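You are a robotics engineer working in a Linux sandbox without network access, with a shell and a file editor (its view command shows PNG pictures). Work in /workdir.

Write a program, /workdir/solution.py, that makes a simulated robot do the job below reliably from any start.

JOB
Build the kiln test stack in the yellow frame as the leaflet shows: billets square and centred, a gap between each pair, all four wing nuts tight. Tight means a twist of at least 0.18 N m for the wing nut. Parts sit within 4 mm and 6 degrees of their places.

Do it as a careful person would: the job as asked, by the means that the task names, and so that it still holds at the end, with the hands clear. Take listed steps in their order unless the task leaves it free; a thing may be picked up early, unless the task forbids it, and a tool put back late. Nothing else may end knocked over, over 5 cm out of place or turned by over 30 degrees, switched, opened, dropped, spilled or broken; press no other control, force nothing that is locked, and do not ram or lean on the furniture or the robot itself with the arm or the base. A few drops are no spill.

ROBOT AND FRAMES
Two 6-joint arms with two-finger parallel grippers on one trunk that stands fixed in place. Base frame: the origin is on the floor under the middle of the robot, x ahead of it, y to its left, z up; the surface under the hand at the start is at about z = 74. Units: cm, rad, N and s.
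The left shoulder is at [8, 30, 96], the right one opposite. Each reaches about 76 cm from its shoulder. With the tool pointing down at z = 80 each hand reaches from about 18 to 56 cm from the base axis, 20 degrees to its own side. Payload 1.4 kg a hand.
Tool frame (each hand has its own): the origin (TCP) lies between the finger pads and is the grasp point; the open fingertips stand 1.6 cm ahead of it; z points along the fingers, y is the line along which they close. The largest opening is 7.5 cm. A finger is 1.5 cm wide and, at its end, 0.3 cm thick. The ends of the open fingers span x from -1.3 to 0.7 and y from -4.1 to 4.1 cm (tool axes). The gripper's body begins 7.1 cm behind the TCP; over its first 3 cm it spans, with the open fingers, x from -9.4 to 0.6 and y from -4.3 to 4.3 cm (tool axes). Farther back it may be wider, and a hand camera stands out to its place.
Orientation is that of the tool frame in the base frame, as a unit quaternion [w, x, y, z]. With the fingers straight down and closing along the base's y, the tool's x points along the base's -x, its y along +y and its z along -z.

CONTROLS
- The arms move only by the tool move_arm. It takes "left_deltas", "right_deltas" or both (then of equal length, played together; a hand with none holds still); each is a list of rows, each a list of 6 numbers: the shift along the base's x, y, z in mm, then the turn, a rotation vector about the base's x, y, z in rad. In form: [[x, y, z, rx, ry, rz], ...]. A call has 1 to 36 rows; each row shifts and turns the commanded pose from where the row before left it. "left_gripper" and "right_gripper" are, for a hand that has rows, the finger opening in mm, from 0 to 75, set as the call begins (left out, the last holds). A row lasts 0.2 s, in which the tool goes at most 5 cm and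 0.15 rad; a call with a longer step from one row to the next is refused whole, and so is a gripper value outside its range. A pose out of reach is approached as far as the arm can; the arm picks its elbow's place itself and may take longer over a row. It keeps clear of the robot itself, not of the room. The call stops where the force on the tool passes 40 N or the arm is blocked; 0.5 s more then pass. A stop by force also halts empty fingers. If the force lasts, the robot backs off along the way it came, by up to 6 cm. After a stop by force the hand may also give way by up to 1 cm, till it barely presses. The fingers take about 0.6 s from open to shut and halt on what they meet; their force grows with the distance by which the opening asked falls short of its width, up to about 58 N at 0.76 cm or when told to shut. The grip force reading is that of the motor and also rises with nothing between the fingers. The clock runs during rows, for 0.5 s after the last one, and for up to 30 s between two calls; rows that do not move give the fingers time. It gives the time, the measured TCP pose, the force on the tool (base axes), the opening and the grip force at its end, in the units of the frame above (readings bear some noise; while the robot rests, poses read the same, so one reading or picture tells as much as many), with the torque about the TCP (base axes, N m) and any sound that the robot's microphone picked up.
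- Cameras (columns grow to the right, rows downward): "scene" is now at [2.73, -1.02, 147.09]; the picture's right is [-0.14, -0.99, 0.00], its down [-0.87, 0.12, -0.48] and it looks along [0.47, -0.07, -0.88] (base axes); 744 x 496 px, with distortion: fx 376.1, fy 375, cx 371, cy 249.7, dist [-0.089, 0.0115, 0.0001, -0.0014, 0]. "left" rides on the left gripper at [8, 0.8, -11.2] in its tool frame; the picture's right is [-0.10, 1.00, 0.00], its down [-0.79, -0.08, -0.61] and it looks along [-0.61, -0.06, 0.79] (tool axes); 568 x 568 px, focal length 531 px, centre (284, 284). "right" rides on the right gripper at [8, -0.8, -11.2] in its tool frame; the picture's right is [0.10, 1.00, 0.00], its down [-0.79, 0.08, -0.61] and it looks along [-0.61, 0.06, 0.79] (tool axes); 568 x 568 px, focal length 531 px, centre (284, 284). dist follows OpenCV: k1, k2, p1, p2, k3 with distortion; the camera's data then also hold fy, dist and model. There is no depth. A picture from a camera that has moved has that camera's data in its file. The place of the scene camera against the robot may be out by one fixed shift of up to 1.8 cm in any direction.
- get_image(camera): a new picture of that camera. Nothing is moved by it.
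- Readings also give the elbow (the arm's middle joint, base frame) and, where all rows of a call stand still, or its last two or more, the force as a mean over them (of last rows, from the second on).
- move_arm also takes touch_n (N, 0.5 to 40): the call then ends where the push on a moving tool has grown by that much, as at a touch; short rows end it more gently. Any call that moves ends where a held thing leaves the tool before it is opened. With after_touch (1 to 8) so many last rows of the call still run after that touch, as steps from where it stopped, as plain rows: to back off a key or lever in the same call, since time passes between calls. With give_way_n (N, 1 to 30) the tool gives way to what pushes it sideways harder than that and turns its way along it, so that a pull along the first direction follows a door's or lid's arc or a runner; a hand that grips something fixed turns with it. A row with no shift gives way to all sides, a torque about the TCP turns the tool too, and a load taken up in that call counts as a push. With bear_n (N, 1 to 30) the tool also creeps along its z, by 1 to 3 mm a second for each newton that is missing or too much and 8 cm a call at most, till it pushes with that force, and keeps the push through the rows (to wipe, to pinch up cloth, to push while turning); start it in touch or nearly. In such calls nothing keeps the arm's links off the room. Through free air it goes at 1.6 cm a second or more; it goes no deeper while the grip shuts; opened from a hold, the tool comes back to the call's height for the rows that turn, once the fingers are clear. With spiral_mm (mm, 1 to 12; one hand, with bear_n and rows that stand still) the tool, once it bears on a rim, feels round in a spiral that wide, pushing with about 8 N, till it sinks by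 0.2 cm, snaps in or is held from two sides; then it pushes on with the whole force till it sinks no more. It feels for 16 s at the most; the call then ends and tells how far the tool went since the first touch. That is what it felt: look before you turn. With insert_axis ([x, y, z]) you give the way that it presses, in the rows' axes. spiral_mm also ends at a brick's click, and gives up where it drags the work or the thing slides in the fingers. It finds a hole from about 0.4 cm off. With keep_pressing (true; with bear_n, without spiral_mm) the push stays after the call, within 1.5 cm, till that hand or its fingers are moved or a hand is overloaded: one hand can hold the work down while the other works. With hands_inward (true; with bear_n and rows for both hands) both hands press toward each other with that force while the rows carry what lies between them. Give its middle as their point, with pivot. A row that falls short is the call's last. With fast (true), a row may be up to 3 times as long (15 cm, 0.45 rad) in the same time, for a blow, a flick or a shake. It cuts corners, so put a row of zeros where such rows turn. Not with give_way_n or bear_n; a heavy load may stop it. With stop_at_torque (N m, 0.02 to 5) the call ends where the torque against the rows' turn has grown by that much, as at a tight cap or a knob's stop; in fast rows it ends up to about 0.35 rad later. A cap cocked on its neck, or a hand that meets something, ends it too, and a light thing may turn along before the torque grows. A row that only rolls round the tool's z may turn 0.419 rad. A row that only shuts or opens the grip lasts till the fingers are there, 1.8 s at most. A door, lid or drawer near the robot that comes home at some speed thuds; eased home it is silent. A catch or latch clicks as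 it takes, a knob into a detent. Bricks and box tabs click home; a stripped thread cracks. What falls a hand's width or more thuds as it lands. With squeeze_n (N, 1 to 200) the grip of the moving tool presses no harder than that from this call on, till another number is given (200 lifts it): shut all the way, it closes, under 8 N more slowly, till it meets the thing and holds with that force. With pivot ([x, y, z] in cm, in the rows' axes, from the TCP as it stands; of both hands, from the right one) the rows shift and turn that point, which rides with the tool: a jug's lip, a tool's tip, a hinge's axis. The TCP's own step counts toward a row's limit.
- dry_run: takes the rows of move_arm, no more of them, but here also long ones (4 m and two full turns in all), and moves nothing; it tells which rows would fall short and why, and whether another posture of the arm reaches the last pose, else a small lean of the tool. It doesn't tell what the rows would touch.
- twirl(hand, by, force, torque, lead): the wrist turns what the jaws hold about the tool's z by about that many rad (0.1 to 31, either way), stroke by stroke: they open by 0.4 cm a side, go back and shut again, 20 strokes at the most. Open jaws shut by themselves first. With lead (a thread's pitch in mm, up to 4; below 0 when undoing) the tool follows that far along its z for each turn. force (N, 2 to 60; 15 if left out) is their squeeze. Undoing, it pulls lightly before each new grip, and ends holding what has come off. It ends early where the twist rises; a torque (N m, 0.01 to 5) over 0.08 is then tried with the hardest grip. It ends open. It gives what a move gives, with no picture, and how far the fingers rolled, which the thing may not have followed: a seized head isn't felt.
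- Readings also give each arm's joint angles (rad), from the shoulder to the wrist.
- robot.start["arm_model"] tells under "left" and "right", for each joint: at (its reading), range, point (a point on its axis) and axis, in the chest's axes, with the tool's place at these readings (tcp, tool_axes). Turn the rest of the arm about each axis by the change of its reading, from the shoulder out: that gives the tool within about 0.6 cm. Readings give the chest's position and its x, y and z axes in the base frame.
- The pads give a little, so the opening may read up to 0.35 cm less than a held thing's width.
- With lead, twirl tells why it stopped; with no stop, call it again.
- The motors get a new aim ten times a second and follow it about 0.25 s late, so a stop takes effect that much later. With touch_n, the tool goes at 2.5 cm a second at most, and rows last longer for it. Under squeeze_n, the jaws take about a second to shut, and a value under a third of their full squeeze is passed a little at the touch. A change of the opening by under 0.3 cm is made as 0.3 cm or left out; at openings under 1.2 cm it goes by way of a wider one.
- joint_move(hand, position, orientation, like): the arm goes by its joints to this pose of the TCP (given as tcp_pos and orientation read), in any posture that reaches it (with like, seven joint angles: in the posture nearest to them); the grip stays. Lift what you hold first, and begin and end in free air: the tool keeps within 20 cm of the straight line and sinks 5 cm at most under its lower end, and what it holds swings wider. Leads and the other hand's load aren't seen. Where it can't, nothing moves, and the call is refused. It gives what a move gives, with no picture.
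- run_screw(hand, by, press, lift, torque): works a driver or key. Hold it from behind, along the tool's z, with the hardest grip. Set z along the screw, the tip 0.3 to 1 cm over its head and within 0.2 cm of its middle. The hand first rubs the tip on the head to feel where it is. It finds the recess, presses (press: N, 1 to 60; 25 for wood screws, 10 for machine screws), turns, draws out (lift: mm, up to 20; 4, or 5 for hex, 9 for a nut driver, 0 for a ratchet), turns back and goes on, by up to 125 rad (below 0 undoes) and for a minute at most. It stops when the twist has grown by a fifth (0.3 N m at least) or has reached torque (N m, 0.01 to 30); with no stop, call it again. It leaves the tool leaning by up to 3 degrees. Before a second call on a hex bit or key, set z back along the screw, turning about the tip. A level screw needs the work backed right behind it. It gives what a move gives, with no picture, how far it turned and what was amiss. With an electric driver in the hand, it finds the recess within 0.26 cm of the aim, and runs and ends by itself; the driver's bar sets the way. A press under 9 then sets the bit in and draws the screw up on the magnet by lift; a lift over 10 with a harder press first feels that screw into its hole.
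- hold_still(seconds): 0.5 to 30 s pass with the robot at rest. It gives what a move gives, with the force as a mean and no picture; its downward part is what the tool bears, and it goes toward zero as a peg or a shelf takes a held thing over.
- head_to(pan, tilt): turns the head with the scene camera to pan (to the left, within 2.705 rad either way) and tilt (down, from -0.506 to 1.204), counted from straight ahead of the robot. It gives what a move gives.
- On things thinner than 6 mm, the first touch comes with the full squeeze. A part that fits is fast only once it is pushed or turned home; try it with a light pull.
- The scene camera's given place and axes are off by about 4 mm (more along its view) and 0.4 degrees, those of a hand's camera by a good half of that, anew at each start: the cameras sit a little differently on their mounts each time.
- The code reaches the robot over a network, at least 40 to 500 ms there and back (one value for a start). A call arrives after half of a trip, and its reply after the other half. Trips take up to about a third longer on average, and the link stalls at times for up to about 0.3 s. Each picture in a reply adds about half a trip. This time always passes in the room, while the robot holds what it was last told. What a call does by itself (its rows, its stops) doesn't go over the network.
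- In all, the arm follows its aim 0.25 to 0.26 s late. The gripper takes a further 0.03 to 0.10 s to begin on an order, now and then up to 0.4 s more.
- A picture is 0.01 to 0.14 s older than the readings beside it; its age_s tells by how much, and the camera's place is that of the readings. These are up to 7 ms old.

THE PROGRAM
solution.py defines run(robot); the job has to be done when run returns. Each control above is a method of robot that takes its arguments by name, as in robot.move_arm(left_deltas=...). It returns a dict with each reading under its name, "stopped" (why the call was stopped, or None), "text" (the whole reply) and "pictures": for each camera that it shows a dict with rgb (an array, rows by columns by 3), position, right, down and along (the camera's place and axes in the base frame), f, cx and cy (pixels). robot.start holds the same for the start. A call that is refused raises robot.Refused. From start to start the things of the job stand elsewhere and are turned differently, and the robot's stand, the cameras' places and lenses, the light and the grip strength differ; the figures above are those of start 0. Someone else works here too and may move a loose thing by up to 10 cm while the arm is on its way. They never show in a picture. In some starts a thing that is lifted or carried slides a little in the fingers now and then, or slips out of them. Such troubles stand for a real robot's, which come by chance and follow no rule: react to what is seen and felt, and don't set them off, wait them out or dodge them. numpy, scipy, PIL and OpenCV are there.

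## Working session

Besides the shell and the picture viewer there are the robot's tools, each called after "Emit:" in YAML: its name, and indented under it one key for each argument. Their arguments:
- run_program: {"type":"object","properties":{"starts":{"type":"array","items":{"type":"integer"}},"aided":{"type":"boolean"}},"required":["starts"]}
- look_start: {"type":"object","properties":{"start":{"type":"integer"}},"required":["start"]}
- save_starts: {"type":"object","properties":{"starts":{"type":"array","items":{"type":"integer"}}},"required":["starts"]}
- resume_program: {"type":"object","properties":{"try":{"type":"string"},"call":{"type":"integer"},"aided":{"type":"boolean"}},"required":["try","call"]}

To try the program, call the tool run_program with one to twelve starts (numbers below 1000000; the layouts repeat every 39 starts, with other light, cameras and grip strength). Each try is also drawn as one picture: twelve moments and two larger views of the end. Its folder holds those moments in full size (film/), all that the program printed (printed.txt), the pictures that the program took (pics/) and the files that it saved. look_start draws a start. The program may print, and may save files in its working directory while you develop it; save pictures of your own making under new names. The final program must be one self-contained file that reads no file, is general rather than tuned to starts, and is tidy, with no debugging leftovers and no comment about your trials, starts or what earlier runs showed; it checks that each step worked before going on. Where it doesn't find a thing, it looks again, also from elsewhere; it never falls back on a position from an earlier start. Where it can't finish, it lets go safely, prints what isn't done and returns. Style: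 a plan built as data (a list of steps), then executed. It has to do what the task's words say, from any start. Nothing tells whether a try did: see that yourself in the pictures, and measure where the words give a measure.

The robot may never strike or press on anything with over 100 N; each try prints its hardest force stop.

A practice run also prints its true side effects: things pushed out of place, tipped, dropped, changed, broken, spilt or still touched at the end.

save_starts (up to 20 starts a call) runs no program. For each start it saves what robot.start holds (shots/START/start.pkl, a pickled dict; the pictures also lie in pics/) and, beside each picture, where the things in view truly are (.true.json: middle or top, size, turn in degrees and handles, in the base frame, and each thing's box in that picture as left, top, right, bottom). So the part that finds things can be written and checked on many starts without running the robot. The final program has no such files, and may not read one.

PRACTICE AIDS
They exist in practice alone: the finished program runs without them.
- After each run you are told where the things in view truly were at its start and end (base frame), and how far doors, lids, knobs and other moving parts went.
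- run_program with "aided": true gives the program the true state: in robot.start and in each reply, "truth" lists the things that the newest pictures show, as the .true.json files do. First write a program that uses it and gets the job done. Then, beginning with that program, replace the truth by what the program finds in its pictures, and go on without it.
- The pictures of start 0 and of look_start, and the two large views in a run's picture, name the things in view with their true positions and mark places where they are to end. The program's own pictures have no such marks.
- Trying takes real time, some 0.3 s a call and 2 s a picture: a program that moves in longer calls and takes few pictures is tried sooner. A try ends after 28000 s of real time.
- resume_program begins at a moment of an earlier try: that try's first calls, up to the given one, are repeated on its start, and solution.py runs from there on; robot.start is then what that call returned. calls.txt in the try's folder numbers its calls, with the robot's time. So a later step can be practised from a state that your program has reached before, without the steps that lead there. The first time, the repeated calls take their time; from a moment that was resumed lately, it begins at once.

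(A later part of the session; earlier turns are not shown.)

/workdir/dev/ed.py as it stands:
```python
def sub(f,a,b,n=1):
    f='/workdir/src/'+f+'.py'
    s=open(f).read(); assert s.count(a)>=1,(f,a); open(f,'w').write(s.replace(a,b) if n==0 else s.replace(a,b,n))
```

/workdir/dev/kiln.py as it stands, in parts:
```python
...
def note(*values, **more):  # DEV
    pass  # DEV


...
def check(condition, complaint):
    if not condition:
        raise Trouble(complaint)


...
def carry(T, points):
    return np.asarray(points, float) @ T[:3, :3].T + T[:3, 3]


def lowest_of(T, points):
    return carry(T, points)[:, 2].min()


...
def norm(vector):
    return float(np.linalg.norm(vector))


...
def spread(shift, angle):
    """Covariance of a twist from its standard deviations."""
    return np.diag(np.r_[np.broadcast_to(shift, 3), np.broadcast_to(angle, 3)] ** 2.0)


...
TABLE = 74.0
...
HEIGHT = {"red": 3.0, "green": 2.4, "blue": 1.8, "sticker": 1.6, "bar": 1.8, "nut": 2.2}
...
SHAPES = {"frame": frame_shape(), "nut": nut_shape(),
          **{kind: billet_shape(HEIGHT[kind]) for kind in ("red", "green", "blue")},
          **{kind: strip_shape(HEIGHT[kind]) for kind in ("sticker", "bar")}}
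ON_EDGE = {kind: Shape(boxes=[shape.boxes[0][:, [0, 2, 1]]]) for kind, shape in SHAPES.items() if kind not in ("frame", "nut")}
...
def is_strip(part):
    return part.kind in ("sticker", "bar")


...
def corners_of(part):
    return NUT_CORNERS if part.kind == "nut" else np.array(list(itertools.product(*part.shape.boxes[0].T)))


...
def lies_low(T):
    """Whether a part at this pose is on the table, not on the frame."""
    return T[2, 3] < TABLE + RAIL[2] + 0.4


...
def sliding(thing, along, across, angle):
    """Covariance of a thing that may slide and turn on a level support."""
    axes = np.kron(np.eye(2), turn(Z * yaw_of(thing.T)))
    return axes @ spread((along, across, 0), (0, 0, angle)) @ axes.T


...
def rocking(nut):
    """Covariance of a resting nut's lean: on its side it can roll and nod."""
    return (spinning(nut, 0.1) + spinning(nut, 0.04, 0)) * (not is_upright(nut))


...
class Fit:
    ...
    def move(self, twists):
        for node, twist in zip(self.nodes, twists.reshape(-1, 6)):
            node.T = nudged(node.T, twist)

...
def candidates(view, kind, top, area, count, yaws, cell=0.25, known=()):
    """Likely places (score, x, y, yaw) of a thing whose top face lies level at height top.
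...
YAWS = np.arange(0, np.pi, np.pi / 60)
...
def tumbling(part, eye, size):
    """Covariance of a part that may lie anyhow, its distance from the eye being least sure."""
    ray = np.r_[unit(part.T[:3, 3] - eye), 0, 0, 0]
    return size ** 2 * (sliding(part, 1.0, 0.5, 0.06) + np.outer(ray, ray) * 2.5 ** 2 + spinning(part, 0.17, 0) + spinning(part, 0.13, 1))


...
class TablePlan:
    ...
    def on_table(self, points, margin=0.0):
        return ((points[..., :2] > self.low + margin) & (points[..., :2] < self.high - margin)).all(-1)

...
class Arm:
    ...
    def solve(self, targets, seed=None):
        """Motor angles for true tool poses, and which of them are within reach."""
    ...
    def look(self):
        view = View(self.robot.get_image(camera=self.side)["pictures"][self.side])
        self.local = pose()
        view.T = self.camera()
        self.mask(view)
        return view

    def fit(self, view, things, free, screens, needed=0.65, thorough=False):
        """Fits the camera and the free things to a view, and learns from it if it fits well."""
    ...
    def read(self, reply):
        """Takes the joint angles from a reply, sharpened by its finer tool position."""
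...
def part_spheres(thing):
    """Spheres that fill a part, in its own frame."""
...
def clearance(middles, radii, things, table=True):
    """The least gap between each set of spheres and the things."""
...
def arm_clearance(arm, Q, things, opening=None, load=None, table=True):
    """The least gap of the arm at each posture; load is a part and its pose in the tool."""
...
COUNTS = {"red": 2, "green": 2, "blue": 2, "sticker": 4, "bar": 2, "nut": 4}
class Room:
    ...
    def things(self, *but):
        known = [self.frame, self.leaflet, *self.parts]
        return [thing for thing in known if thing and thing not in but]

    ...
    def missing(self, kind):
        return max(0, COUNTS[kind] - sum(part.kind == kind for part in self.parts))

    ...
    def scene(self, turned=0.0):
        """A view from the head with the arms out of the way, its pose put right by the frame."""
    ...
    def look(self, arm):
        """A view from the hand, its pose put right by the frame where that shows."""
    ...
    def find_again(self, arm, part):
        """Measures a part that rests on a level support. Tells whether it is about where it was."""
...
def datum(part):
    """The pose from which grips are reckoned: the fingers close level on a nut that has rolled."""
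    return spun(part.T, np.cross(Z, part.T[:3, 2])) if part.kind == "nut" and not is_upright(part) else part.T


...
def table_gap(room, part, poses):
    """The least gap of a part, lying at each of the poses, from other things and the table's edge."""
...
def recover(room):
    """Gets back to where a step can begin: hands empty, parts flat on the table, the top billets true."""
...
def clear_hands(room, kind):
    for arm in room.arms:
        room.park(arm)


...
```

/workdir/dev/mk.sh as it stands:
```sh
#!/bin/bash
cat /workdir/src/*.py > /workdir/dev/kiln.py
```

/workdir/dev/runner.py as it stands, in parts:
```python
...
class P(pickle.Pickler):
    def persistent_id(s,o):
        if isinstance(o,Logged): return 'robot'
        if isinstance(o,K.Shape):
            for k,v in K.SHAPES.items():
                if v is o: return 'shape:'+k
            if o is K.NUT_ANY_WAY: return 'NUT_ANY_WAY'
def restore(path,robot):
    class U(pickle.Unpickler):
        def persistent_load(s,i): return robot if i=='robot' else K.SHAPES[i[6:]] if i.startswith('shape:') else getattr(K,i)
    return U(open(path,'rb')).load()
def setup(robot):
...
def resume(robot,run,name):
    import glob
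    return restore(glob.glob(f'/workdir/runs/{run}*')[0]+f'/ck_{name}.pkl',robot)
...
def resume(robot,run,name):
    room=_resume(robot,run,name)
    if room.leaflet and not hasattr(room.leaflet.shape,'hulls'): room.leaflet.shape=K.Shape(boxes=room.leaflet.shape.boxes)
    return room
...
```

View /workdir/dev/m.png

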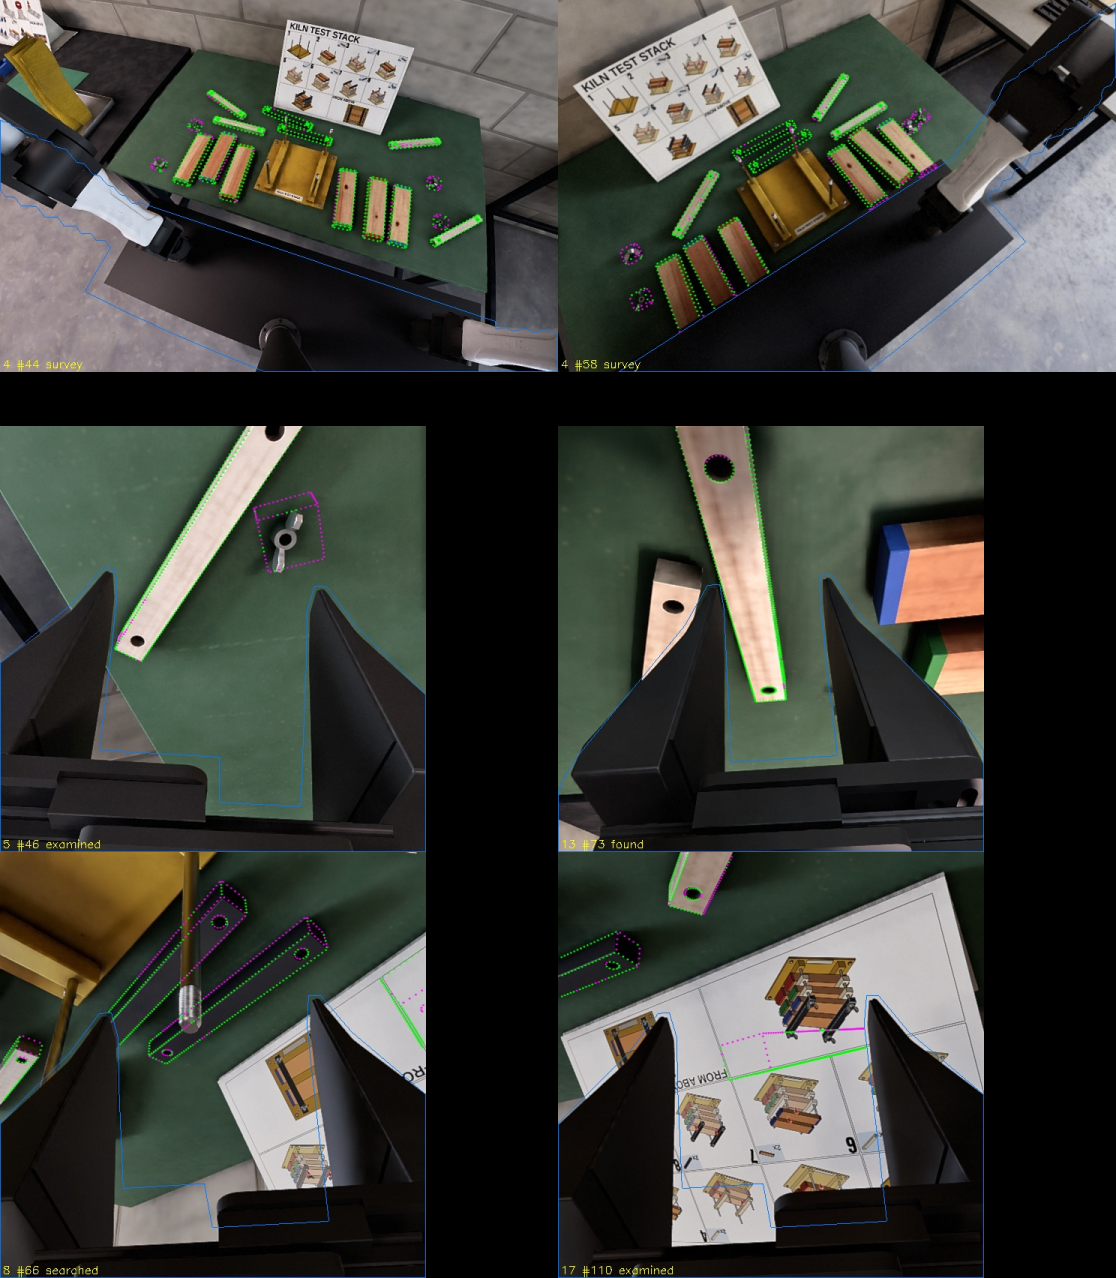

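```bash
cd /workdir/dev && python - <<'E'
from ed import sub
sub('d_finding','''    guesses, eye = [], view.T[:3, 3]
    for top in TABLE + HEIGHT[kind] + np.array([1, 5, 10]):
        for (score, x, y, yaw), shape in itertools.product(candidates(view, kind, top, area, count, YAWS, 1 / 3), (SHAPES[kind], ON_EDGE[kind])):
''','''    guesses, eye = [], view.T[:3, 3]
    paper = [thing for thing in known if thing.kind == "leaflet"]
    for top in TABLE + HEIGHT[kind] + np.array([1, 5, 10]):
        for (score, x, y, yaw), shape in itertools.product(candidates(view, kind, top, area, count, YAWS, 1 / 3, paper), (SHAPES[kind], ON_EDGE[kind])):
''')
sub('d_finding','''                if points > 60 and lowest_of(part.T, corners_of(part)) > TABLE - 0.04 * norm(part.T[:3, 3] - eye):
''','''                if points > 60 and score + support > 1.2 and is_borne(part, known, 0.04 * norm(part.T[:3, 3] - eye)):
''')
sub('d_finding','''def fallen_guesses(''','''def is_borne(part, things, slack):
    """Whether a part rests on the table or on some of the things, rather than in the air or under the table."""
    spheres = part_spheres(part)
    gap = clearance(carry(part.T, spheres[:, :3]), spheres[:, 3], [thing for thing in things if thing.kind != "leaflet"])
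    return lowest_of(part.T, corners_of(part)) > TABLE - slack and gap < slack


def fallen_guesses(''')
sub('g_scene','''            on_table = self.table.on_table(carry(part.T, [(-9, 0, 0), (0, 0, 0), (9, 0, 0)]), 2).sum() >= 2
''','''            on_table = self.table.on_table(carry(part.T, [(-9, 0, 0), (0, 0, 0), (9, 0, 0)]), -1 if support > 0.78 else 2).sum() >= 2
''')
sub('g_scene','''    def find_again(self, arm, part):
''','''    def find_again(self, arm, part, needed=0.65):
''')
sub('g_scene','''        view = self.look(arm)
        if part.kind == "nut":
            found = arm.fit(view, [part], {part: sliding(part, 0.3, 0.3, 0.1) + rocking(part)}, self.things(), 0.65)
        elif part.fallen:
            found = arm.fit(view, [part], {part: tumbling(part, view.T[:3, 3], 0.25)}, self.things(), 0.65)
        else:
            sagging = spread((0, 0, 0.3), 0.01) * (is_strip(part) and not lies_low(part.T))
            found = arm.fit(view, [part], {part: sliding(part, 0.8, 0.5, 0.04) + sagging}, self.things(), 0.65)
''','''        view = self.look(arm)
        if part.kind == "nut":
            doubt = sliding(part, 0.3, 0.3, 0.1) + rocking(part)
        elif part.fallen:
            doubt = tumbling(part, view.T[:3, 3], 0.25)
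        else:
            doubt = sliding(part, 0.8, 0.5, 0.04) + spread((0, 0, 0.3), 0.01) * (is_strip(part) and not lies_low(part.T))
        found = arm.fit(view, [part], {part: doubt}, self.things(), needed)
''')
sub('z_plan','''        if not arm:
            return
        view = room.look(arm)
''','''        if not arm or not part.fallen and room.find_again(arm, part, 0.88):
            return
        view = room.look(arm)
''')
sub('h_parts','''    tool = datum(part) @ move.grip
    above =''','''    tool = datum(part) @ move.grip
    gap = arm_clearance(arm, arm.solve([tool], arm.q)[0], room.things(part), move.opening, table=False)
    check(gap > -0.25, "there is no room for the fingers at the %s" % part.kind)
    above =''')
sub('i_nearer','''def table_gap(room, part, poses):''','''def table_gap(room, part, poses, margin=1.0):''')
sub('i_nearer','room.table.on_table(points, 1.0)','room.table.on_table(points, margin)')
sub('i_nearer','spots[table_gap(room, part, spots) > gap]','spots[table_gap(room, part, spots, 2 * gap) > gap]')
E
bash mk.sh
cat > t_rec.py <<'E'
import os
for k in ('OMP_NUM_THREADS','OPENBLAS_NUM_THREADS','MKL_NUM_THREADS'): os.environ[k]='1'
import sys; sys.path.insert(0,'/workdir/dev')
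import kiln as K, runner as R, numpy as np, cv2, traceback, time
from kiln import *
RUN,CK='038_start61',100
def run(robot):
    cv2.setNumThreads(1); robot=R.setup(robot); room=R.resume(robot,RUN,CK)
    for room.setbacks in (1,2,3):
        try:
            t0=time.process_time(); recover(room); print('attempt',room.setbacks,'missing',[k for k in COUNTS if room.missing(k)],'cpu %.0f'%(time.process_time()-t0))
            if not any(room.missing(k) for k in COUNTS if k!='nut'): break
        except Trouble as t: print(t); K.note('TROUBLE',t)
        except Exception: print(traceback.format_exc()[-700:]); return
    clear_hands(room,None); room.scene()
E
python - <<'E'
s=open('/workdir/dev/runner.py').read()
s=s.replace("            if o is K.NUT_ANY_WAY: return 'NUT_ANY_WAY'\n","            if o is K.NUT_ANY_WAY: return 'NUT_ANY_WAY'\n            for k,v in K.ON_EDGE.items():\n                if v is o: return 'edge:'+k\n")
s=s.replace("if i.startswith('shape:') else getattr(K,i)","if i.startswith('shape:') else K.ON_EDGE[i[5:]] if i.startswith('edge:') else getattr(K,i)")
open('/workdir/dev/runner.py','w').write(s)
E
cp t_rec.py ../solution.py; sed -n '48,51p' ../runs/038_start61/calls.txt | cut -c1-100
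```

```text
48 123.2 s move_arm
49 125.1 s move_arm
50 126.0 s move_arm
51 126.9 s move_arm
```

Emit:
resume_program:
  try: "038_start61"
  call: 49

```text
start 61: the program ran to its end; ended at 192 s after 28 calls; force stops 0; side effects: none; picture: runs/039_start61/film.png
truly, at the start (base frame, cm): red-ended billet middle [25.0, 7.5, 75.5], turned 0.0 degrees; red-ended billet middle [29.1, -36.2, 75.5], turned 7.0 degrees; drilled sticker middle [47.6, 36.5, 74.8], turned 2.0 degrees; drilled sticker middle [42.9, -39.4, 74.8], turned 2.0 degrees; green-ended billet middle [27.9, -27.4, 75.2], turned 1.0 degrees; green-ended billet middle [25.4, 25.2, 75.2], turned -3.0 degrees; drilled sticker middle [45.6, 12.4, 74.8], turned 35.0 degrees; drilled sticker middle [55.3, -37.6, 74.8], turned 28.0 degrees; blue-ended billet middle [26.2, 17.0, 74.9], turned 2.0 degrees; blue-ended billet middle [27.5, -44.7, 74.9], turned 0.0 degrees; clamp bar middle [46.9, -14.5, 74.9], turned 3.0 degrees; clamp bar middle [52.9, -12.5, 74.9], turned -1.0 degrees; wing nut middle [30.2, 33.9, 75.1], turned -25.0 degrees; wing nut middle [42.2, 32.3, 74.8], turned -97.0 degrees; wing nut middle [33.1, -55.8, 75.1], turned -16.0 degrees; wing nut middle [32.3, -50.9, 74.8], turned -10.0 degrees
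truly, at the end (base frame, cm): red-ended billet middle [25.0, 7.5, 75.5], turned 0.0 degrees; red-ended billet middle [29.1, -36.2, 75.5], turned 7.0 degrees; drilled sticker middle [41.5, 41.8, 74.8], turned -107.0 degrees; drilled sticker middle [42.9, -39.4, 74.8], turned 2.0 degrees; green-ended billet middle [27.9, -27.4, 75.2], turned 1.0 degrees; green-ended billet middle [25.4, 25.2, 75.2], turned -3.0 degrees; drilled sticker middle [45.6, 12.4, 74.8], turned 35.0 degrees; drilled sticker middle [55.3, -37.6, 74.8], turned 28.0 degrees; blue-ended billet middle [26.2, 17.0, 74.9], turned 2.0 degrees; blue-ended billet middle [27.5, -44.7, 74.9], turned 0.0 degrees; clamp bar middle [46.9, -14.5, 74.9], turned 3.0 degrees; clamp bar middle [52.9, -12.5, 74.9], turned -1.0 degrees; wing nut middle [30.2, 33.9, 75.1], turned -25.0 degrees; wing nut middle [42.2, 32.3, 74.8], turned -97.0 degrees; wing nut middle [33.1, -55.8, 75.1], turned -16.0 degrees; wing nut middle [32.3, -50.9, 74.8], turned -10.0 degrees
attempt 1 missing [] cpu 10
```

```bash
cd /workdir; cp dev/main_run.py solution.py; cp -r src src_bak4
```

```text
(no output)
```

Emit:
run_program:
  starts: [200,201,202,203,204,205,206,207]

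```text
start 200: the program ran to its end; ended at 3478 s after 1538 calls; force stops 1, the hardest at 46 N; side effects: none; picture: runs/040_start200/film.png
truly, at the start (base frame, cm): red-ended billet middle [40.3, 27.1, 75.5], turned 3.0 degrees; red-ended billet middle [36.7, -17.2, 75.5], turned -3.0 degrees; drilled sticker middle [44.2, 57.3, 74.8], turned 89.0 degrees; drilled sticker middle [53.4, -17.6, 74.8], turned -1.0 degrees; green-ended billet middle [36.2, -8.4, 75.2], turned -7.0 degrees; green-ended billet middle [37.8, 46.0, 75.2], turned 9.0 degrees; drilled sticker middle [62.7, 41.8, 74.8], turned -166.0 degrees; drilled sticker middle [68.8, -26.7, 74.8], turned -146.0 degrees; blue-ended billet middle [39.3, 36.5, 74.9], turned 5.0 degrees; blue-ended billet middle [39.7, -26.5, 74.9], turned 5.0 degrees; clamp bar middle [57.3, 10.0, 74.9], turned -4.0 degrees; clamp bar middle [63.0, 6.9, 74.9], turned -1.0 degrees; wing nut middle [36.9, 53.3, 75.1], turned -6.0 degrees; wing nut middle [52.6, 43.9, 75.1], turned -38.0 degrees; wing nut middle [27.8, -36.5, 74.8], turned -62.0 degrees; wing nut middle [55.2, -35.4, 74.8], turned -77.0 degrees
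truly, at the end (base frame, cm): red-ended billet middle [39.1, 9.9, 78.1], turned 91.0 degrees; drilled sticker middle [43.1, 16.9, 80.4], turned 90.0 degrees; drilled sticker middle [43.0, 3.0, 80.4], turned -90.0 degrees; green-ended billet middle [39.4, 9.8, 82.3], turned 90.0 degrees; green-ended billet middle [46.7, 10.2, 82.4], turned -90.0 degrees; drilled sticker middle [43.0, 3.1, 84.4], turned 90.0 degrees; drilled sticker middle [42.9, 17.0, 84.3], turned -90.0 degrees; blue-ended billet middle [46.8, 10.0, 86.0], turned -90.0 degrees; blue-ended billet middle [39.4, 10.0, 86.0], turned 90.0 degrees; clamp bar middle [43.1, 2.9, 87.8], turned -90.0 degrees; clamp bar middle [43.1, 16.9, 87.8], turned -90.0 degrees; wing nut middle [34.8, 17.0, 89.8], turned 11.0 degrees; wing nut middle [51.2, 17.0, 89.8], turned 152.0 degrees; wing nut middle [34.8, 3.0, 89.8], turned -165.0 degrees; wing nut middle [51.2, 3.0, 89.9], turned 125.0 degrees
true up the red billets: there is no room for the fingers at the red
set on a wing nut: the nut slipped out of the fingers
set on a wing nut: the nut slipped out of the fingers
set on a wing nut: the nut slipped out of the fingers
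tighten a wing nut: the wing nut doesn't get tight
tighten a wing nut: the wing nut doesn't get tight
done
cpu 146 s, mem 298 MB

start 201: the program ran to its end; ended at 2568 s after 1445 calls; force stops 1, the hardest at 40 N; side effects: none; picture: runs/040_start201/film.png
truly, at the start (base frame, cm): red-ended billet middle [36.3, 12.5, 75.5], turned 0.0 degrees; red-ended billet middle [38.9, -31.5, 75.5], turned 3.0 degrees; drilled sticker middle [52.0, 26.3, 74.8], turned -11.0 degrees; drilled sticker middle [53.7, -33.1, 74.8], turned -1.0 degrees; green-ended billet middle [37.2, -23.4, 75.2], turned 5.0 degrees; green-ended billet middle [37.1, 29.3, 75.2], turned 2.0 degrees; drilled sticker middle [59.6, 21.0, 74.8], turned 172.0 degrees; drilled sticker middle [58.3, -28.8, 74.8], turned -1.0 degrees; blue-ended billet middle [36.0, 19.4, 74.9], turned 0.0 degrees; blue-ended billet middle [37.9, -41.1, 74.9], turned -2.0 degrees; clamp bar middle [56.6, -2.9, 74.9], turned 0.0 degrees; clamp bar middle [63.4, -17.5, 74.9], turned -1.0 degrees; wing nut middle [35.2, 37.2, 74.8], turned -151.0 degrees; wing nut middle [42.9, 41.0, 74.8], turned 31.0 degrees; wing nut middle [46.9, -51.8, 75.1], turned 4.0 degrees; wing nut middle [34.2, -47.9, 74.8], turned -133.0 degrees
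truly, at the end (base frame, cm): red-ended billet middle [39.2, -4.9, 78.1], turned -90.0 degrees; red-ended billet middle [46.7, -5.0, 78.1], turned 90.0 degrees; drilled sticker middle [42.9, 1.9, 80.4], turned -90.0 degrees; drilled sticker middle [43.0, -12.0, 80.4], turned -90.0 degrees; green-ended billet middle [46.8, -5.0, 82.4], turned 90.0 degrees; green-ended billet middle [39.3, -4.9, 82.4], turned -90.0 degrees; drilled sticker middle [43.1, -12.1, 84.3], turned -90.0 degrees; drilled sticker middle [43.1, 2.1, 84.4], turned -90.0 degrees; blue-ended billet middle [46.7, -5.0, 86.1], turned -90.0 degrees; blue-ended billet middle [39.4, -5.1, 86.0], turned 90.0 degrees; clamp bar middle [43.1, 1.9, 87.9], turned -90.0 degrees; clamp bar middle [42.9, -12.0, 87.8], turned -90.0 degrees; wing nut middle [51.2, 2.0, 90.0], turned -40.0 degrees; wing nut middle [34.8, 2.0, 90.0], turned -34.0 degrees; wing nut middle [34.8, -12.0, 89.8], turned -65.0 degrees; wing nut middle [51.2, -12.0, 89.9], turned -57.0 degrees
thread on a bar: the bar isn't where it was
tighten a wing nut: the wing nut doesn't get tight
tighten a wing nut: the fingers don't sit square on the wing nut
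tighten a wing nut: the wing nut doesn't get tight
tighten a wing nut: the wing nut doesn't get tight
tighten a wing nut: the wing nut doesn't get tight
tighten a wing nut: the wing nut doesn't get tight
tighten a wing nut: the fingers don't sit square on the wing nut
Not done: tighten a wing nut, and the 3 steps after it.
cpu 106 s, mem 281 MB

start 202: the program ran to its end; ended at 689 s after 270 calls; force stops 0; side effects: none; picture: runs/040_start202/film.png
truly, at the start (base frame, cm): red-ended billet middle [35.4, 2.7, 75.5], turned 2.0 degrees; red-ended billet middle [39.2, -41.6, 75.5], turned -4.0 degrees; drilled sticker middle [52.7, 12.5, 74.8], turned 1.0 degrees; drilled sticker middle [54.2, -45.4, 74.8], turned 1.0 degrees; green-ended billet middle [39.1, -32.6, 75.2], turned -4.0 degrees; green-ended billet middle [37.6, 20.6, 75.2], turned 5.0 degrees; drilled sticker middle [59.0, 11.8, 74.8], turned 178.0 degrees; drilled sticker middle [70.9, -51.0, 74.8], turned 20.0 degrees; blue-ended billet middle [36.9, 12.0, 74.9], turned 1.0 degrees; blue-ended billet middle [40.2, -50.6, 74.9], turned 0.0 degrees; clamp bar middle [57.7, -11.1, 74.9], turned 4.0 degrees; clamp bar middle [63.2, -21.2, 74.9], turned -2.0 degrees; wing nut middle [28.6, 32.3, 74.8], turned -163.0 degrees; wing nut middle [50.5, 30.7, 74.8], turned 90.0 degrees; wing nut middle [37.2, -61.4, 74.8], turned 98.0 degrees
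truly, at the end (base frame, cm): red-ended billet middle [39.5, -14.9, 78.1], turned -90.0 degrees; red-ended billet middle [46.7, -15.1, 78.1], turned 90.0 degrees; drilled sticker middle [43.0, -22.0, 80.4], turned 90.0 degrees; drilled sticker middle [43.1, -8.0, 80.4], turned 89.0 degrees; green-ended billet middle [46.6, -14.8, 82.4], turned 90.0 degrees; green-ended billet middle [47.6, 16.4, 76.2], turned -43.0 degrees; drilled sticker middle [59.0, 11.8, 74.8], turned 178.0 degrees; drilled sticker middle [70.9, -51.0, 74.8], turned 20.0 degrees; blue-ended billet middle [36.8, 12.0, 74.9], turned 0.0 degrees; blue-ended billet middle [40.2, -50.6, 74.9], turned 0.0 degrees; clamp bar middle [57.7, -11.1, 74.9], turned 4.0 degrees; clamp bar middle [63.2, -21.2, 74.9], turned -2.0 degrees; wing nut middle [28.6, 32.3, 74.8], turned -163.0 degrees; wing nut middle [50.5, 30.7, 74.8], turned 90.0 degrees; wing nut middle [37.2, -61.4, 74.8], turned 98.0 degrees; wing nut middle [50.3, -59.6, 75.1], turned -24.0 degrees
lay a green billet: the green slipped out of the fingers
lay a green billet: the fingers missed the green
lay a green billet: the green isn't where it was
lay a green billet: the green isn't where it was
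lay a green billet: the green isn't where it was
lay a green billet: the green isn't where it was
lay a green billet: the green isn't where it was
Not done: lay a green billet, and the 21 steps after it.
cpu 110 s, mem 321 MB

start 203: the program ran to its end; ended at 1957 s after 862 calls; force stops 0; side effects: none; picture: runs/040_start203/film.png
truly, at the start (base frame, cm): red-ended billet middle [39.5, -2.7, 75.5], turned -5.0 degrees; red-ended billet middle [37.3, -45.9, 75.5], turned 179.0 degrees; drilled sticker middle [41.0, 33.4, 74.8], turned -79.0 degrees; drilled sticker middle [69.7, -54.2, 74.8], turned 70.0 degrees; green-ended billet middle [37.7, -38.3, 75.2], turned -1.0 degrees; green-ended billet middle [35.3, 16.8, 75.2], turned 0.0 degrees; drilled sticker middle [60.5, 15.2, 74.8], turned -169.0 degrees; drilled sticker middle [53.8, -46.0, 74.8], turned -165.0 degrees; blue-ended billet middle [40.4, 8.5, 74.9], turned 0.0 degrees; blue-ended billet middle [36.2, -54.2, 74.9], turned -4.0 degrees; clamp bar middle [57.9, -12.8, 74.9], turned -174.0 degrees; clamp bar middle [64.1, -19.5, 74.9], turned 7.0 degrees; wing nut middle [37.1, 25.2, 75.1], turned -37.0 degrees; wing nut middle [51.5, 15.2, 75.1], turned 5.0 degrees; wing nut middle [34.1, -66.1, 74.8], turned 90.0 degrees; wing nut middle [54.9, -64.1, 75.1], turned -34.0 degrees
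truly, at the end (base frame, cm): red-ended billet middle [39.2, -20.0, 78.1], turned 90.0 degrees; red-ended billet middle [46.6, -20.0, 78.1], turned -90.0 degrees; drilled sticker middle [43.0, -13.1, 84.4], turned -90.0 degrees; drilled sticker middle [43.0, -26.9, 84.4], turned 90.0 degrees; green-ended billet middle [46.7, -20.0, 82.4], turned 90.0 degrees; green-ended billet middle [39.1, -20.2, 82.4], turned 90.0 degrees; drilled sticker middle [43.0, -27.0, 80.4], turned -90.0 degrees; drilled sticker middle [43.1, -13.0, 80.4], turned -90.0 degrees; blue-ended billet middle [39.1, -20.0, 86.1], turned -90.0 degrees; blue-ended billet middle [46.7, -20.1, 86.1], turned 90.0 degrees; clamp bar middle [43.0, -27.1, 87.9], turned -90.0 degrees; clamp bar middle [43.1, -13.0, 87.9], turned -89.0 degrees; wing nut middle [34.8, -13.0, 90.0], turned 134.0 degrees; wing nut middle [51.2, -13.0, 90.0], turned 14.0 degrees; wing nut middle [51.2, -27.0, 89.9], turned 136.0 degrees; wing nut middle [54.9, -64.1, 75.1], turned -34.0 degrees
set on a wing nut: the wing nut can't be taken as it lies
set on a wing nut: what looked like a wing nut is none
set on a wing nut: the wing nut can't be taken as it lies
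set on a wing nut: what looked like a wing nut is none
set on a wing nut: what looked like a wing nut is none
set on a wing nut: the fingers missed the nut
set on a wing nut: what looked like a wing nut is none
set on a wing nut: the wing nut can't be taken as it lies
set on a wing nut: the nut isn't where it was
set on a wing nut: the nut isn't where it was
set on a wing nut: the nut isn't where it was
set on a wing nut: the nut isn't where it was
set on a wing nut: the wing nut can't be taken as it lies
Not done: set on a wing nut, and the 6 steps after it.
cpu 160 s, mem 311 MB

start 204: the program ran to its end; ended at 1824 s after 876 calls; force stops 0; side effects: none; picture: runs/040_start204/film.png
truly, at the start (base frame, cm): red-ended billet middle [32.4, 1.3, 75.5], turned 8.0 degrees; red-ended billet middle [33.5, -41.5, 75.5], turned -2.0 degrees; drilled sticker middle [49.6, 12.2, 74.8], turned -4.0 degrees; drilled sticker middle [47.8, -42.2, 74.8], turned 2.0 degrees; green-ended billet middle [32.8, -32.9, 75.2], turned 5.0 degrees; green-ended billet middle [33.9, 20.6, 75.2], turned -7.0 degrees; drilled sticker middle [65.4, 13.1, 74.8], turned -43.0 degrees; drilled sticker middle [52.6, -47.2, 74.8], turned -3.0 degrees; blue-ended billet middle [33.4, 10.5, 74.9], turned 5.0 degrees; blue-ended billet middle [32.8, -49.9, 74.9], turned -1.0 degrees; clamp bar middle [52.9, -11.2, 74.9], turned 4.0 degrees; clamp bar middle [60.9, -22.8, 74.9], turned -179.0 degrees; wing nut middle [33.9, 30.0, 75.1], turned 2.0 degrees; wing nut middle [48.9, 30.9, 75.1], turned -24.0 degrees; wing nut middle [23.7, -61.5, 74.8], turned 117.0 degrees; wing nut middle [32.6, -58.7, 74.8], turned -143.0 degrees
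truly, at the end (base frame, cm): red-ended billet middle [34.4, -15.1, 78.1], turned 90.0 degrees; red-ended billet middle [41.6, -15.2, 78.1], turned 90.0 degrees; drilled sticker middle [38.0, -8.1, 84.4], turned 90.0 degrees; drilled sticker middle [38.0, -22.0, 80.4], turned 90.0 degrees; green-ended billet middle [41.7, -15.1, 82.4], turned 89.0 degrees; green-ended billet middle [34.2, -15.1, 82.4], turned -90.0 degrees; drilled sticker middle [38.1, -22.1, 84.4], turned -90.0 degrees; drilled sticker middle [38.1, -8.1, 80.4], turned 90.0 degrees; blue-ended billet middle [34.3, -15.3, 86.0], turned 90.0 degrees; blue-ended billet middle [41.8, -15.2, 86.1], turned 90.0 degrees; clamp bar middle [38.0, -8.1, 87.8], turned -90.0 degrees; clamp bar middle [38.1, -22.1, 87.9], turned 90.0 degrees; wing nut middle [29.8, -8.0, 89.8], turned -16.0 degrees; wing nut middle [46.2, -8.0, 89.9], turned -133.0 degrees; wing nut middle [29.8, -22.0, 89.8], turned -21.0 degrees; wing nut middle [46.2, -22.0, 89.9], turned 1.0 degrees
done
cpu 77 s, mem 297 MB

start 205: the program ran to its end; ended at 2027 s after 1021 calls; force stops 0; side effects: none; picture: runs/040_start205/film.png
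truly, at the start (base frame, cm): red-ended billet middle [25.9, 12.1, 75.5], turned 2.0 degrees; red-ended billet middle [29.8, -32.2, 75.5], turned -3.0 degrees; drilled sticker middle [43.0, 22.0, 74.8], turned 1.0 degrees; drilled sticker middle [44.4, -27.2, 74.8], turned 173.0 degrees; green-ended billet middle [28.5, -22.3, 75.2], turned -167.0 degrees; green-ended billet middle [27.4, 30.3, 75.2], turned -4.0 degrees; drilled sticker middle [49.9, 31.8, 74.8], turned 163.0 degrees; drilled sticker middle [53.9, -22.3, 74.8], turned -175.0 degrees; blue-ended billet middle [30.1, 22.2, 74.9], turned 3.0 degrees; blue-ended billet middle [28.5, -40.8, 74.9], turned 5.0 degrees; clamp bar middle [46.9, -5.4, 74.9], turned 2.0 degrees; clamp bar middle [54.3, 1.4, 74.9], turned -9.0 degrees; wing nut middle [25.4, 38.1, 75.1], turned 9.0 degrees; wing nut middle [26.3, 42.1, 75.1], turned -6.0 degrees; wing nut middle [20.1, -53.8, 74.8], turned 149.0 degrees; wing nut middle [37.3, -49.6, 74.8], turned 60.0 degrees
truly, at the end (base frame, cm): red-ended billet middle [29.2, -5.0, 78.1], turned -90.0 degrees; drilled sticker middle [33.1, -12.1, 84.3], turned 90.0 degrees; drilled sticker middle [33.0, 1.9, 80.4], turned 90.0 degrees; green-ended billet middle [36.7, -5.0, 82.4], turned -89.0 degrees; green-ended billet middle [29.4, -5.1, 82.4], turned -90.0 degrees; drilled sticker middle [33.1, 1.9, 84.4], turned 90.0 degrees; drilled sticker middle [33.0, -12.0, 80.4], turned 90.0 degrees; blue-ended billet middle [36.8, -5.0, 86.1], turned -90.0 degrees; blue-ended billet middle [29.4, -5.3, 86.0], turned 90.0 degrees; clamp bar middle [33.1, 1.9, 87.8], turned 90.0 degrees; clamp bar middle [33.0, -12.1, 87.8], turned -90.0 degrees; wing nut middle [41.2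, 2.0, 89.9], turned -127.0 degrees; wing nut middle [24.8, 2.0, 89.8], turned -18.0 degrees; wing nut middle [24.8, -12.0, 89.8], turned -86.0 degrees; wing nut middle [41.2, -12.0, 89.9], turned 121.0 degrees; steel tray middle [30.0, 86.0, 75.2], turned -90.0 degrees
set on a wing nut: what looked like a wing nut is none
tighten a wing nut: the fingers don't sit square on the wing nut
done
cpu 83 s, mem 272 MB

start 206: the program ran to its end; ended at 2132 s after 974 calls; force stops 0; side effects: none; picture: runs/040_start206/film.png
truly, at the start (base frame, cm): red-ended billet middle [36.8, 17.6, 75.5], turned 1.0 degrees; red-ended billet middle [35.2, -24.8, 75.5], turned -7.0 degrees; drilled sticker middle [54.6, 30.2, 74.8], turned 16.0 degrees; drilled sticker middle [52.2, -31.0, 74.8], turned 0.0 degrees; green-ended billet middle [38.8, -16.3, 75.2], turned -2.0 degrees; green-ended billet middle [38.3, 34.3, 75.2], turned -2.0 degrees; drilled sticker middle [63.5, 22.3, 74.8], turned -176.0 degrees; drilled sticker middle [61.1, -28.2, 74.8], turned -6.0 degrees; blue-ended billet middle [37.4, 26.4, 74.9], turned 5.0 degrees; blue-ended billet middle [36.3, -34.3, 74.9], turned 2.0 degrees; clamp bar middle [57.1, -3.7, 74.9], turned 0.0 degrees; clamp bar middle [62.2, -2.6, 74.9], turned -2.0 degrees; wing nut middle [33.5, 42.7, 75.1], turned -1.0 degrees; wing nut middle [49.6, 46.4, 75.1], turned 5.0 degrees; wing nut middle [39.0, -40.8, 75.1], turned 26.0 degrees; wing nut middle [55.1, -44.8, 75.1], turned -40.0 degrees
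truly, at the end (base frame, cm): red-ended billet middle [39.3, -0.2, 78.1], turned -90.0 degrees; drilled sticker middle [42.9, 7.1, 80.4], turned 90.0 degrees; drilled sticker middle [43.1, -6.9, 80.4], turned -90.0 degrees; green-ended billet middle [39.2, 0.0, 82.3], turned 90.0 degrees; green-ended billet middle [46.5, 0.1, 82.4], turned -90.0 degrees; drilled sticker middle [42.9, -7.0, 84.3], turned -90.0 degrees; drilled sticker middle [43.0, 7.0, 84.3], turned 90.0 degrees; blue-ended billet middle [46.7, 0.0, 86.0], turned -90.0 degrees; blue-ended billet middle [39.2, 0.0, 86.0], turned 90.0 degrees; clamp bar middle [42.9, 7.0, 87.8], turned -90.0 degrees; clamp bar middle [42.9, -7.1, 87.8], turned -90.0 degrees; wing nut middle [34.8, 7.0, 89.8], turned 10.0 degrees; wing nut middle [51.2, 7.0, 89.8], turned 150.0 degrees; wing nut middle [51.2, -7.0, 89.9], turned 117.0 degrees; wing nut middle [34.8, -7.0, 89.8], turned 152.0 degrees
done
cpu 81 s, mem 310 MB

start 207: the program ran to its end; ended at 3561 s after 1982 calls; force stops 0; side effects: none; picture: runs/040_start207/film.png
truly, at the start (base frame, cm): red-ended billet middle [43.4, 12.4, 75.5], turned 1.0 degrees; red-ended billet middle [43.6, -31.4, 75.5], turned 9.0 degrees; drilled sticker middle [57.7, 32.0, 74.8], turned -1.0 degrees; drilled sticker middle [58.3, -36.9, 74.8], turned 7.0 degrees; green-ended billet middle [44.3, -21.8, 75.2], turned 2.0 degrees; green-ended billet middle [44.1, 30.7, 75.2], turned -7.0 degrees; drilled sticker middle [77.7, 27.6, 74.8], turned 32.0 degrees; drilled sticker middle [67.4, -26.1, 74.8], turned 3.0 degrees; blue-ended billet middle [41.1, 20.7, 74.9], turned -3.0 degrees; blue-ended billet middle [40.3, -40.7, 74.9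], turned 2.0 degrees; clamp bar middle [61.7, 3.6, 74.9], turned 4.0 degrees; clamp bar middle [67.3, 2.4, 74.9], turned 3.0 degrees; wing nut middle [40.4, 37.3, 75.1], turned -3.0 degrees; wing nut middle [42.1, 42.2, 75.1], turned 11.0 degrees; wing nut middle [46.9, -52.7, 74.8], turned -112.0 degrees; wing nut middle [38.2, -49.7, 75.1], turned 29.0 degrees
truly, at the end (base frame, cm): red-ended billet middle [44.3, -5.0, 78.1], turned -90.0 degrees; drilled sticker middle [48.0, 2.1, 80.4], turned -90.0 degrees; drilled sticker middle [48.1, -12.0, 80.4], turned 91.0 degrees; green-ended billet middle [51.8, -5.0, 82.4], turned 90.0 degrees; green-ended billet middle [44.4, -5.0, 82.3], turned -90.0 degrees; drilled sticker middle [48.0, -12.0, 84.3], turned 90.0 degrees; drilled sticker middle [48.1, 2.1, 84.3], turned -90.0 degrees; blue-ended billet middle [44.5, -4.8, 86.0], turned -90.0 degrees; blue-ended billet middle [51.8, -5.0, 86.0], turned 90.0 degrees; clamp bar middle [48.1, 1.9, 87.8], turned 90.0 degrees; clamp bar middle [48.0, -12.1, 87.8], turned 90.0 degrees; wing nut middle [56.2, 2.0, 89.8], turned -175.0 degrees; wing nut middle [39.8, 2.0, 89.8], turned -53.0 degrees; wing nut middle [39.8, -12.0, 89.8], turned -66.0 degrees; wing nut middle [56.2, -12.0, 89.9], turned 108.0 degrees
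lay a red billet: the red slipped out of the fingers
true up the green billets: the green billets don't lie square and centred
true up the green billets: the green billets don't lie square and centred
true up the green billets: the green billets don't lie square and centred
true up the green billets: the green billets don't lie square and centred
tighten a wing nut: the fingers don't sit square on the wing nut
tighten a wing nut: the arm was stopped on its way
tighten a wing nut: the wing nut doesn't get tight
tighten a wing nut: the wing nut doesn't get tight
done
cpu 164 s, mem 291 MB
```

```bash
cd /workdir/runs; grep -E "STEP|TROUBLE|wrench|on rod" 040_start201/notes.txt | sed -n '/STEP 16/,$p' | cut -c1-130 | head -90
```

```text
412 STEP 16 set on a wing nut
450 STEP 17 run down a wing nut
450 wrench left 5.40 0.60 -80.81 90.00
452 on rod True 0.51 [0.00 -0.00 0.72] 56.85 expected 0.70 57.04 <117>
462 on rod True 0.40 [0.00 -0.00 0.65] 99.96 expected 0.65 99.42 <118>
469 on rod True 0.41 [-0.00 -0.01 0.58] 99.28 expected 0.59 99.05 <119>
476 on rod True 0.34 [0.00 -0.00 0.53] 99.86 expected 0.53 99.10 <120>
484 on rod True 0.39 [-0.04 -0.01 0.46] 99.88 expected 0.46 99.44 <121>
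491 on rod True 0.37 [-0.02 -0.01 0.39] 100.53 expected 0.40 99.81 <122>
497 on rod True 0.42 [-0.01 -0.00 0.33] 99.33 expected 0.34 99.70 <123>
503 on rod True 0.50 [-0.02 -0.01 0.26] 97.67 expected 0.28 99.62 <124>
510 on rod True 0.44 [-0.00 -0.00 0.21] 99.92 expected 0.21 99.38 <125>
518 on rod True 0.45 [0.00 -0.00 0.15] 99.18 expected 0.15 99.16 <126>
526 on rod True 0.48 [-0.00 -0.00 0.06] 99.55 expected 0.09 99.49 <127>
537 on rod True 0.38 [0.03 0.03 -0.01] 139.78 expected 0.04 139.93 <128>
537 STEP 18 set on a wing nut
577 STEP 19 run down a wing nut
577 wrench left 0.60 0.15 -137.95 180.00
579 on rod True 0.56 [0.01 0.01 0.67] 46.07 expected 0.70 46.66 <140>
620 on rod True 0.38 [0.02 0.02 -0.07] 146.53 expected 0.04 126.68 <141>
620 STEP 20 set on a wing nut
670 STEP 21 run down a wing nut
670 wrench right 4.48 0.30 -20.83 90.00
672 on rod True 0.47 [0.03 -0.04 0.64] 110.98 expected 0.70 112.19 <154>
681 on rod True 0.42 [-0.01 -0.04 0.73] 159.61 expected 0.65 158.99 <155>
689 on rod True 0.47 [-0.01 -0.04 0.68] 158.91 expected 0.59 159.34 <156>
697 on rod True 0.41 [-0.01 -0.04 0.61] 160.27 expected 0.53 159.19 <157>
704 on rod True 0.44 [-0.01 -0.05 0.53] 159.48 expected 0.47 159.47 <158>
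712 on rod True 0.42 [-0.01 -0.04 0.50] 159.50 expected 0.40 159.13 <159>
720 on rod True 0.31 [-0.01 -0.04 0.46] 161.04 expected 0.34 159.61 <160>
727 on rod True 0.49 [-0.00 -0.04 0.39] 158.41 expected 0.28 159.49 <161>
736 on rod True 0.39 [-0.00 -0.03 0.33] 159.67 expected 0.22 159.11 <162>
745 on rod True 0.45 [-0.00 -0.04 0.26] 159.45 expected 0.15 159.16 <163>
754 on rod True 0.33 [-0.01 -0.04 0.22] 160.36 expected 0.09 159.21 <164>
765 on rod True 0.48 [0.02 -0.05 -0.02] 16.74 expected 0.04 15.98 <165>
765 STEP 22 set on a wing nut
788 STEP 23 run down a wing nut
788 wrench right 0.00 0 -63.70 180.00
790 on rod True 0.50 [0.01 -0.00 0.68] 120.53 expected 0.70 120.78 <173>
823 on rod True 0.39 [0.02 -0.04 0.08] 38.63 expected 0.04 19.93 <174>
823 STEP 24 tighten a wing nut
823 wrench right 0.00 0 -63.70 180.00
825 on rod True 0.49 [0.01 -0.00 0.01] 38.78 expected 0.04 38.63 <175>
871 STEP 25 tighten a wing nut
871 wrench right 4.22 0.30 -20.83 90.00
873 on rod True 0.44 [0.03 -0.04 -0.03] 16.70 expected 0.04 16.74 <176>
881 on rod True 0.34 [-0.01 -0.05 0.12] 161.18 expected 0.03 159.43 <177>
905 on rod True 0.37 [-0.01 -0.05 0.08] 1.85 expected -0.04 160.29 <178>
911 on rod True 0.32 [-0.01 -0.05 0.07] 1.84 expected -0.04 161.75 <179>
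917 on rod True 0.31 [-0.01 -0.05 0.07] 1.78 expected -0.05 161.85 <180>
924 on rod True 0.37 [-0.01 -0.06 0.08] 1.45 expected -0.06 161.82 <181>
930 on rod True 0.37 [-0.01 -0.05 0.07] 1.29 expected -0.06 161.42 <182>
936 on rod True 0.34 [-0.01 -0.07 0.05] 1.55 expected -0.07 161.11 <183>
942 on rod True 0.36 [-0.01 -0.06 0.08] 1.22 expected -0.08 161.41 <184>
949 on rod True 0.39 [-0.01 -0.06 0.07] 0.90 expected -0.08 160.74 <185>
955 on rod True 0.42 [-0.01 -0.06 0.07] 0.60 expected -0.09 160.87 <186>
962 on rod True 0.48 [-0.01 -0.06 0.08] 0.25 expected -0.10 160.45 <187>
968 on rod True 0.39 [-0.01 -0.06 0.10] 0.53 expected -0.11 160.52 <188>
972 TROUBLE tighten a wing nut the wing nut doesn't get tight
977 wrench right 5.26 0.30 -20.83 90.00
979 on rod True 0.42 [0.02 -0.02 -0.07] 0.64 expected -0.11 160.30 <190>
985 on rod True 0.47 [-0.01 -0.06 0.06] 0.13 expected -0.12 160.37 <191>
992 on rod True 0.47 [-0.01 -0.05 0.07] -0.45 expected -0.13 159.99 <192>
998 on rod True 0.50 [-0.01 -0.05 0.08] -0.86 expected -0.13 159.08 <193>
1004 on rod True 0.52 [-0.01 -0.06 0.08] -1.07 expected -0.14 159.15 <194>
1011 on rod True 0.43 [-0.01 -0.06 0.07] -1.28 expected -0.15 159.39 <195>
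1017 on rod True 0.46 [-0.01 -0.06 0.06] -1.36 expected -0.15 159.09 <196>
1023 on rod True 0.44 [-0.00 -0.04 0.08] -1.40 expected -0.16 159.39 <197>
1029 on rod True 0.42 [-0.00 -0.04 0.07] -1.56 expected -0.17 159.32 <198>
1032 TROUBLE tighten a wing nut the fingers don't sit square on the wing nut
1037 wrench right 6.00 0.30 -20.83 90.00
1039 on rod True 0.42 [0.02 -0.02 -0.06] -1.27 expected -0.17 177.96 <200>
1046 on rod True 0.39 [-0.00 -0.04 0.07] -1.99 expected -0.18 159.18 <201>
1052 on rod True 0.37 [-0.00 -0.04 0.08] -2.19 expected -0.18 159.30 <202>
1059 on rod True 0.36 [-0.01 -0.04 0.10] -2.35 expected 0.07 159.21 <203>
1066 on rod True 0.33 [-0.01 -0.04 0.07] -2.70 expected 0.07 159.09 <204>
1072 on rod True 0.31 [-0.01 -0.04 0.09] -2.91 expected 0.06 159.13 <205>
1078 on rod True 0.28 [-0.01 -0.04 0.08] -3.13 expected 0.05 159.03 <206>
1084 on rod True 0.30 [-0.01 -0.04 0.09] 176.72 expected 0.05 159.00 <207>
1090 on rod True 0.30 [-0.00 -0.03 0.09] 176.41 expected 0.04 159.01 <208>
1095 on rod True 0.32 [-0.01 -0.03 0.10] 176.07 expected 0.03 159.16 <209>
1100 on rod True 0.32 [-0.00 -0.03 0.08] 175.66 expected 0.03 159.44 <210>
1107 on rod True 0.32 [-0.00 -0.03 0.09] 175.50 expected 0.02 159.27 <211>
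1113 on rod True 0.34 [-0.00 -0.04 0.09] 175.25 expected 0.02 159.31 <212>
1119 on rod True 0.35 [-0.00 -0.03 0.09] 175.08 expected 0.01 159.28 <213>
1123 TROUBLE tighten a wing nut the wing nut doesn't get tight
1128 wrench right 6.93 0.30 -20.83 90.00
1131 on rod True 0.41 [0.01 -0.02 -0.06] 175.14 expected 0.01 159.28 <215>
1138 on rod True 0.39 [-0.00 -0.03 0.10] 174.67 expected 0.00 158.88 <216>
1144 on rod True 0.39 [-0.00 -0.03 0.09] 174.25 expected -0.00 159.35 <217>
```

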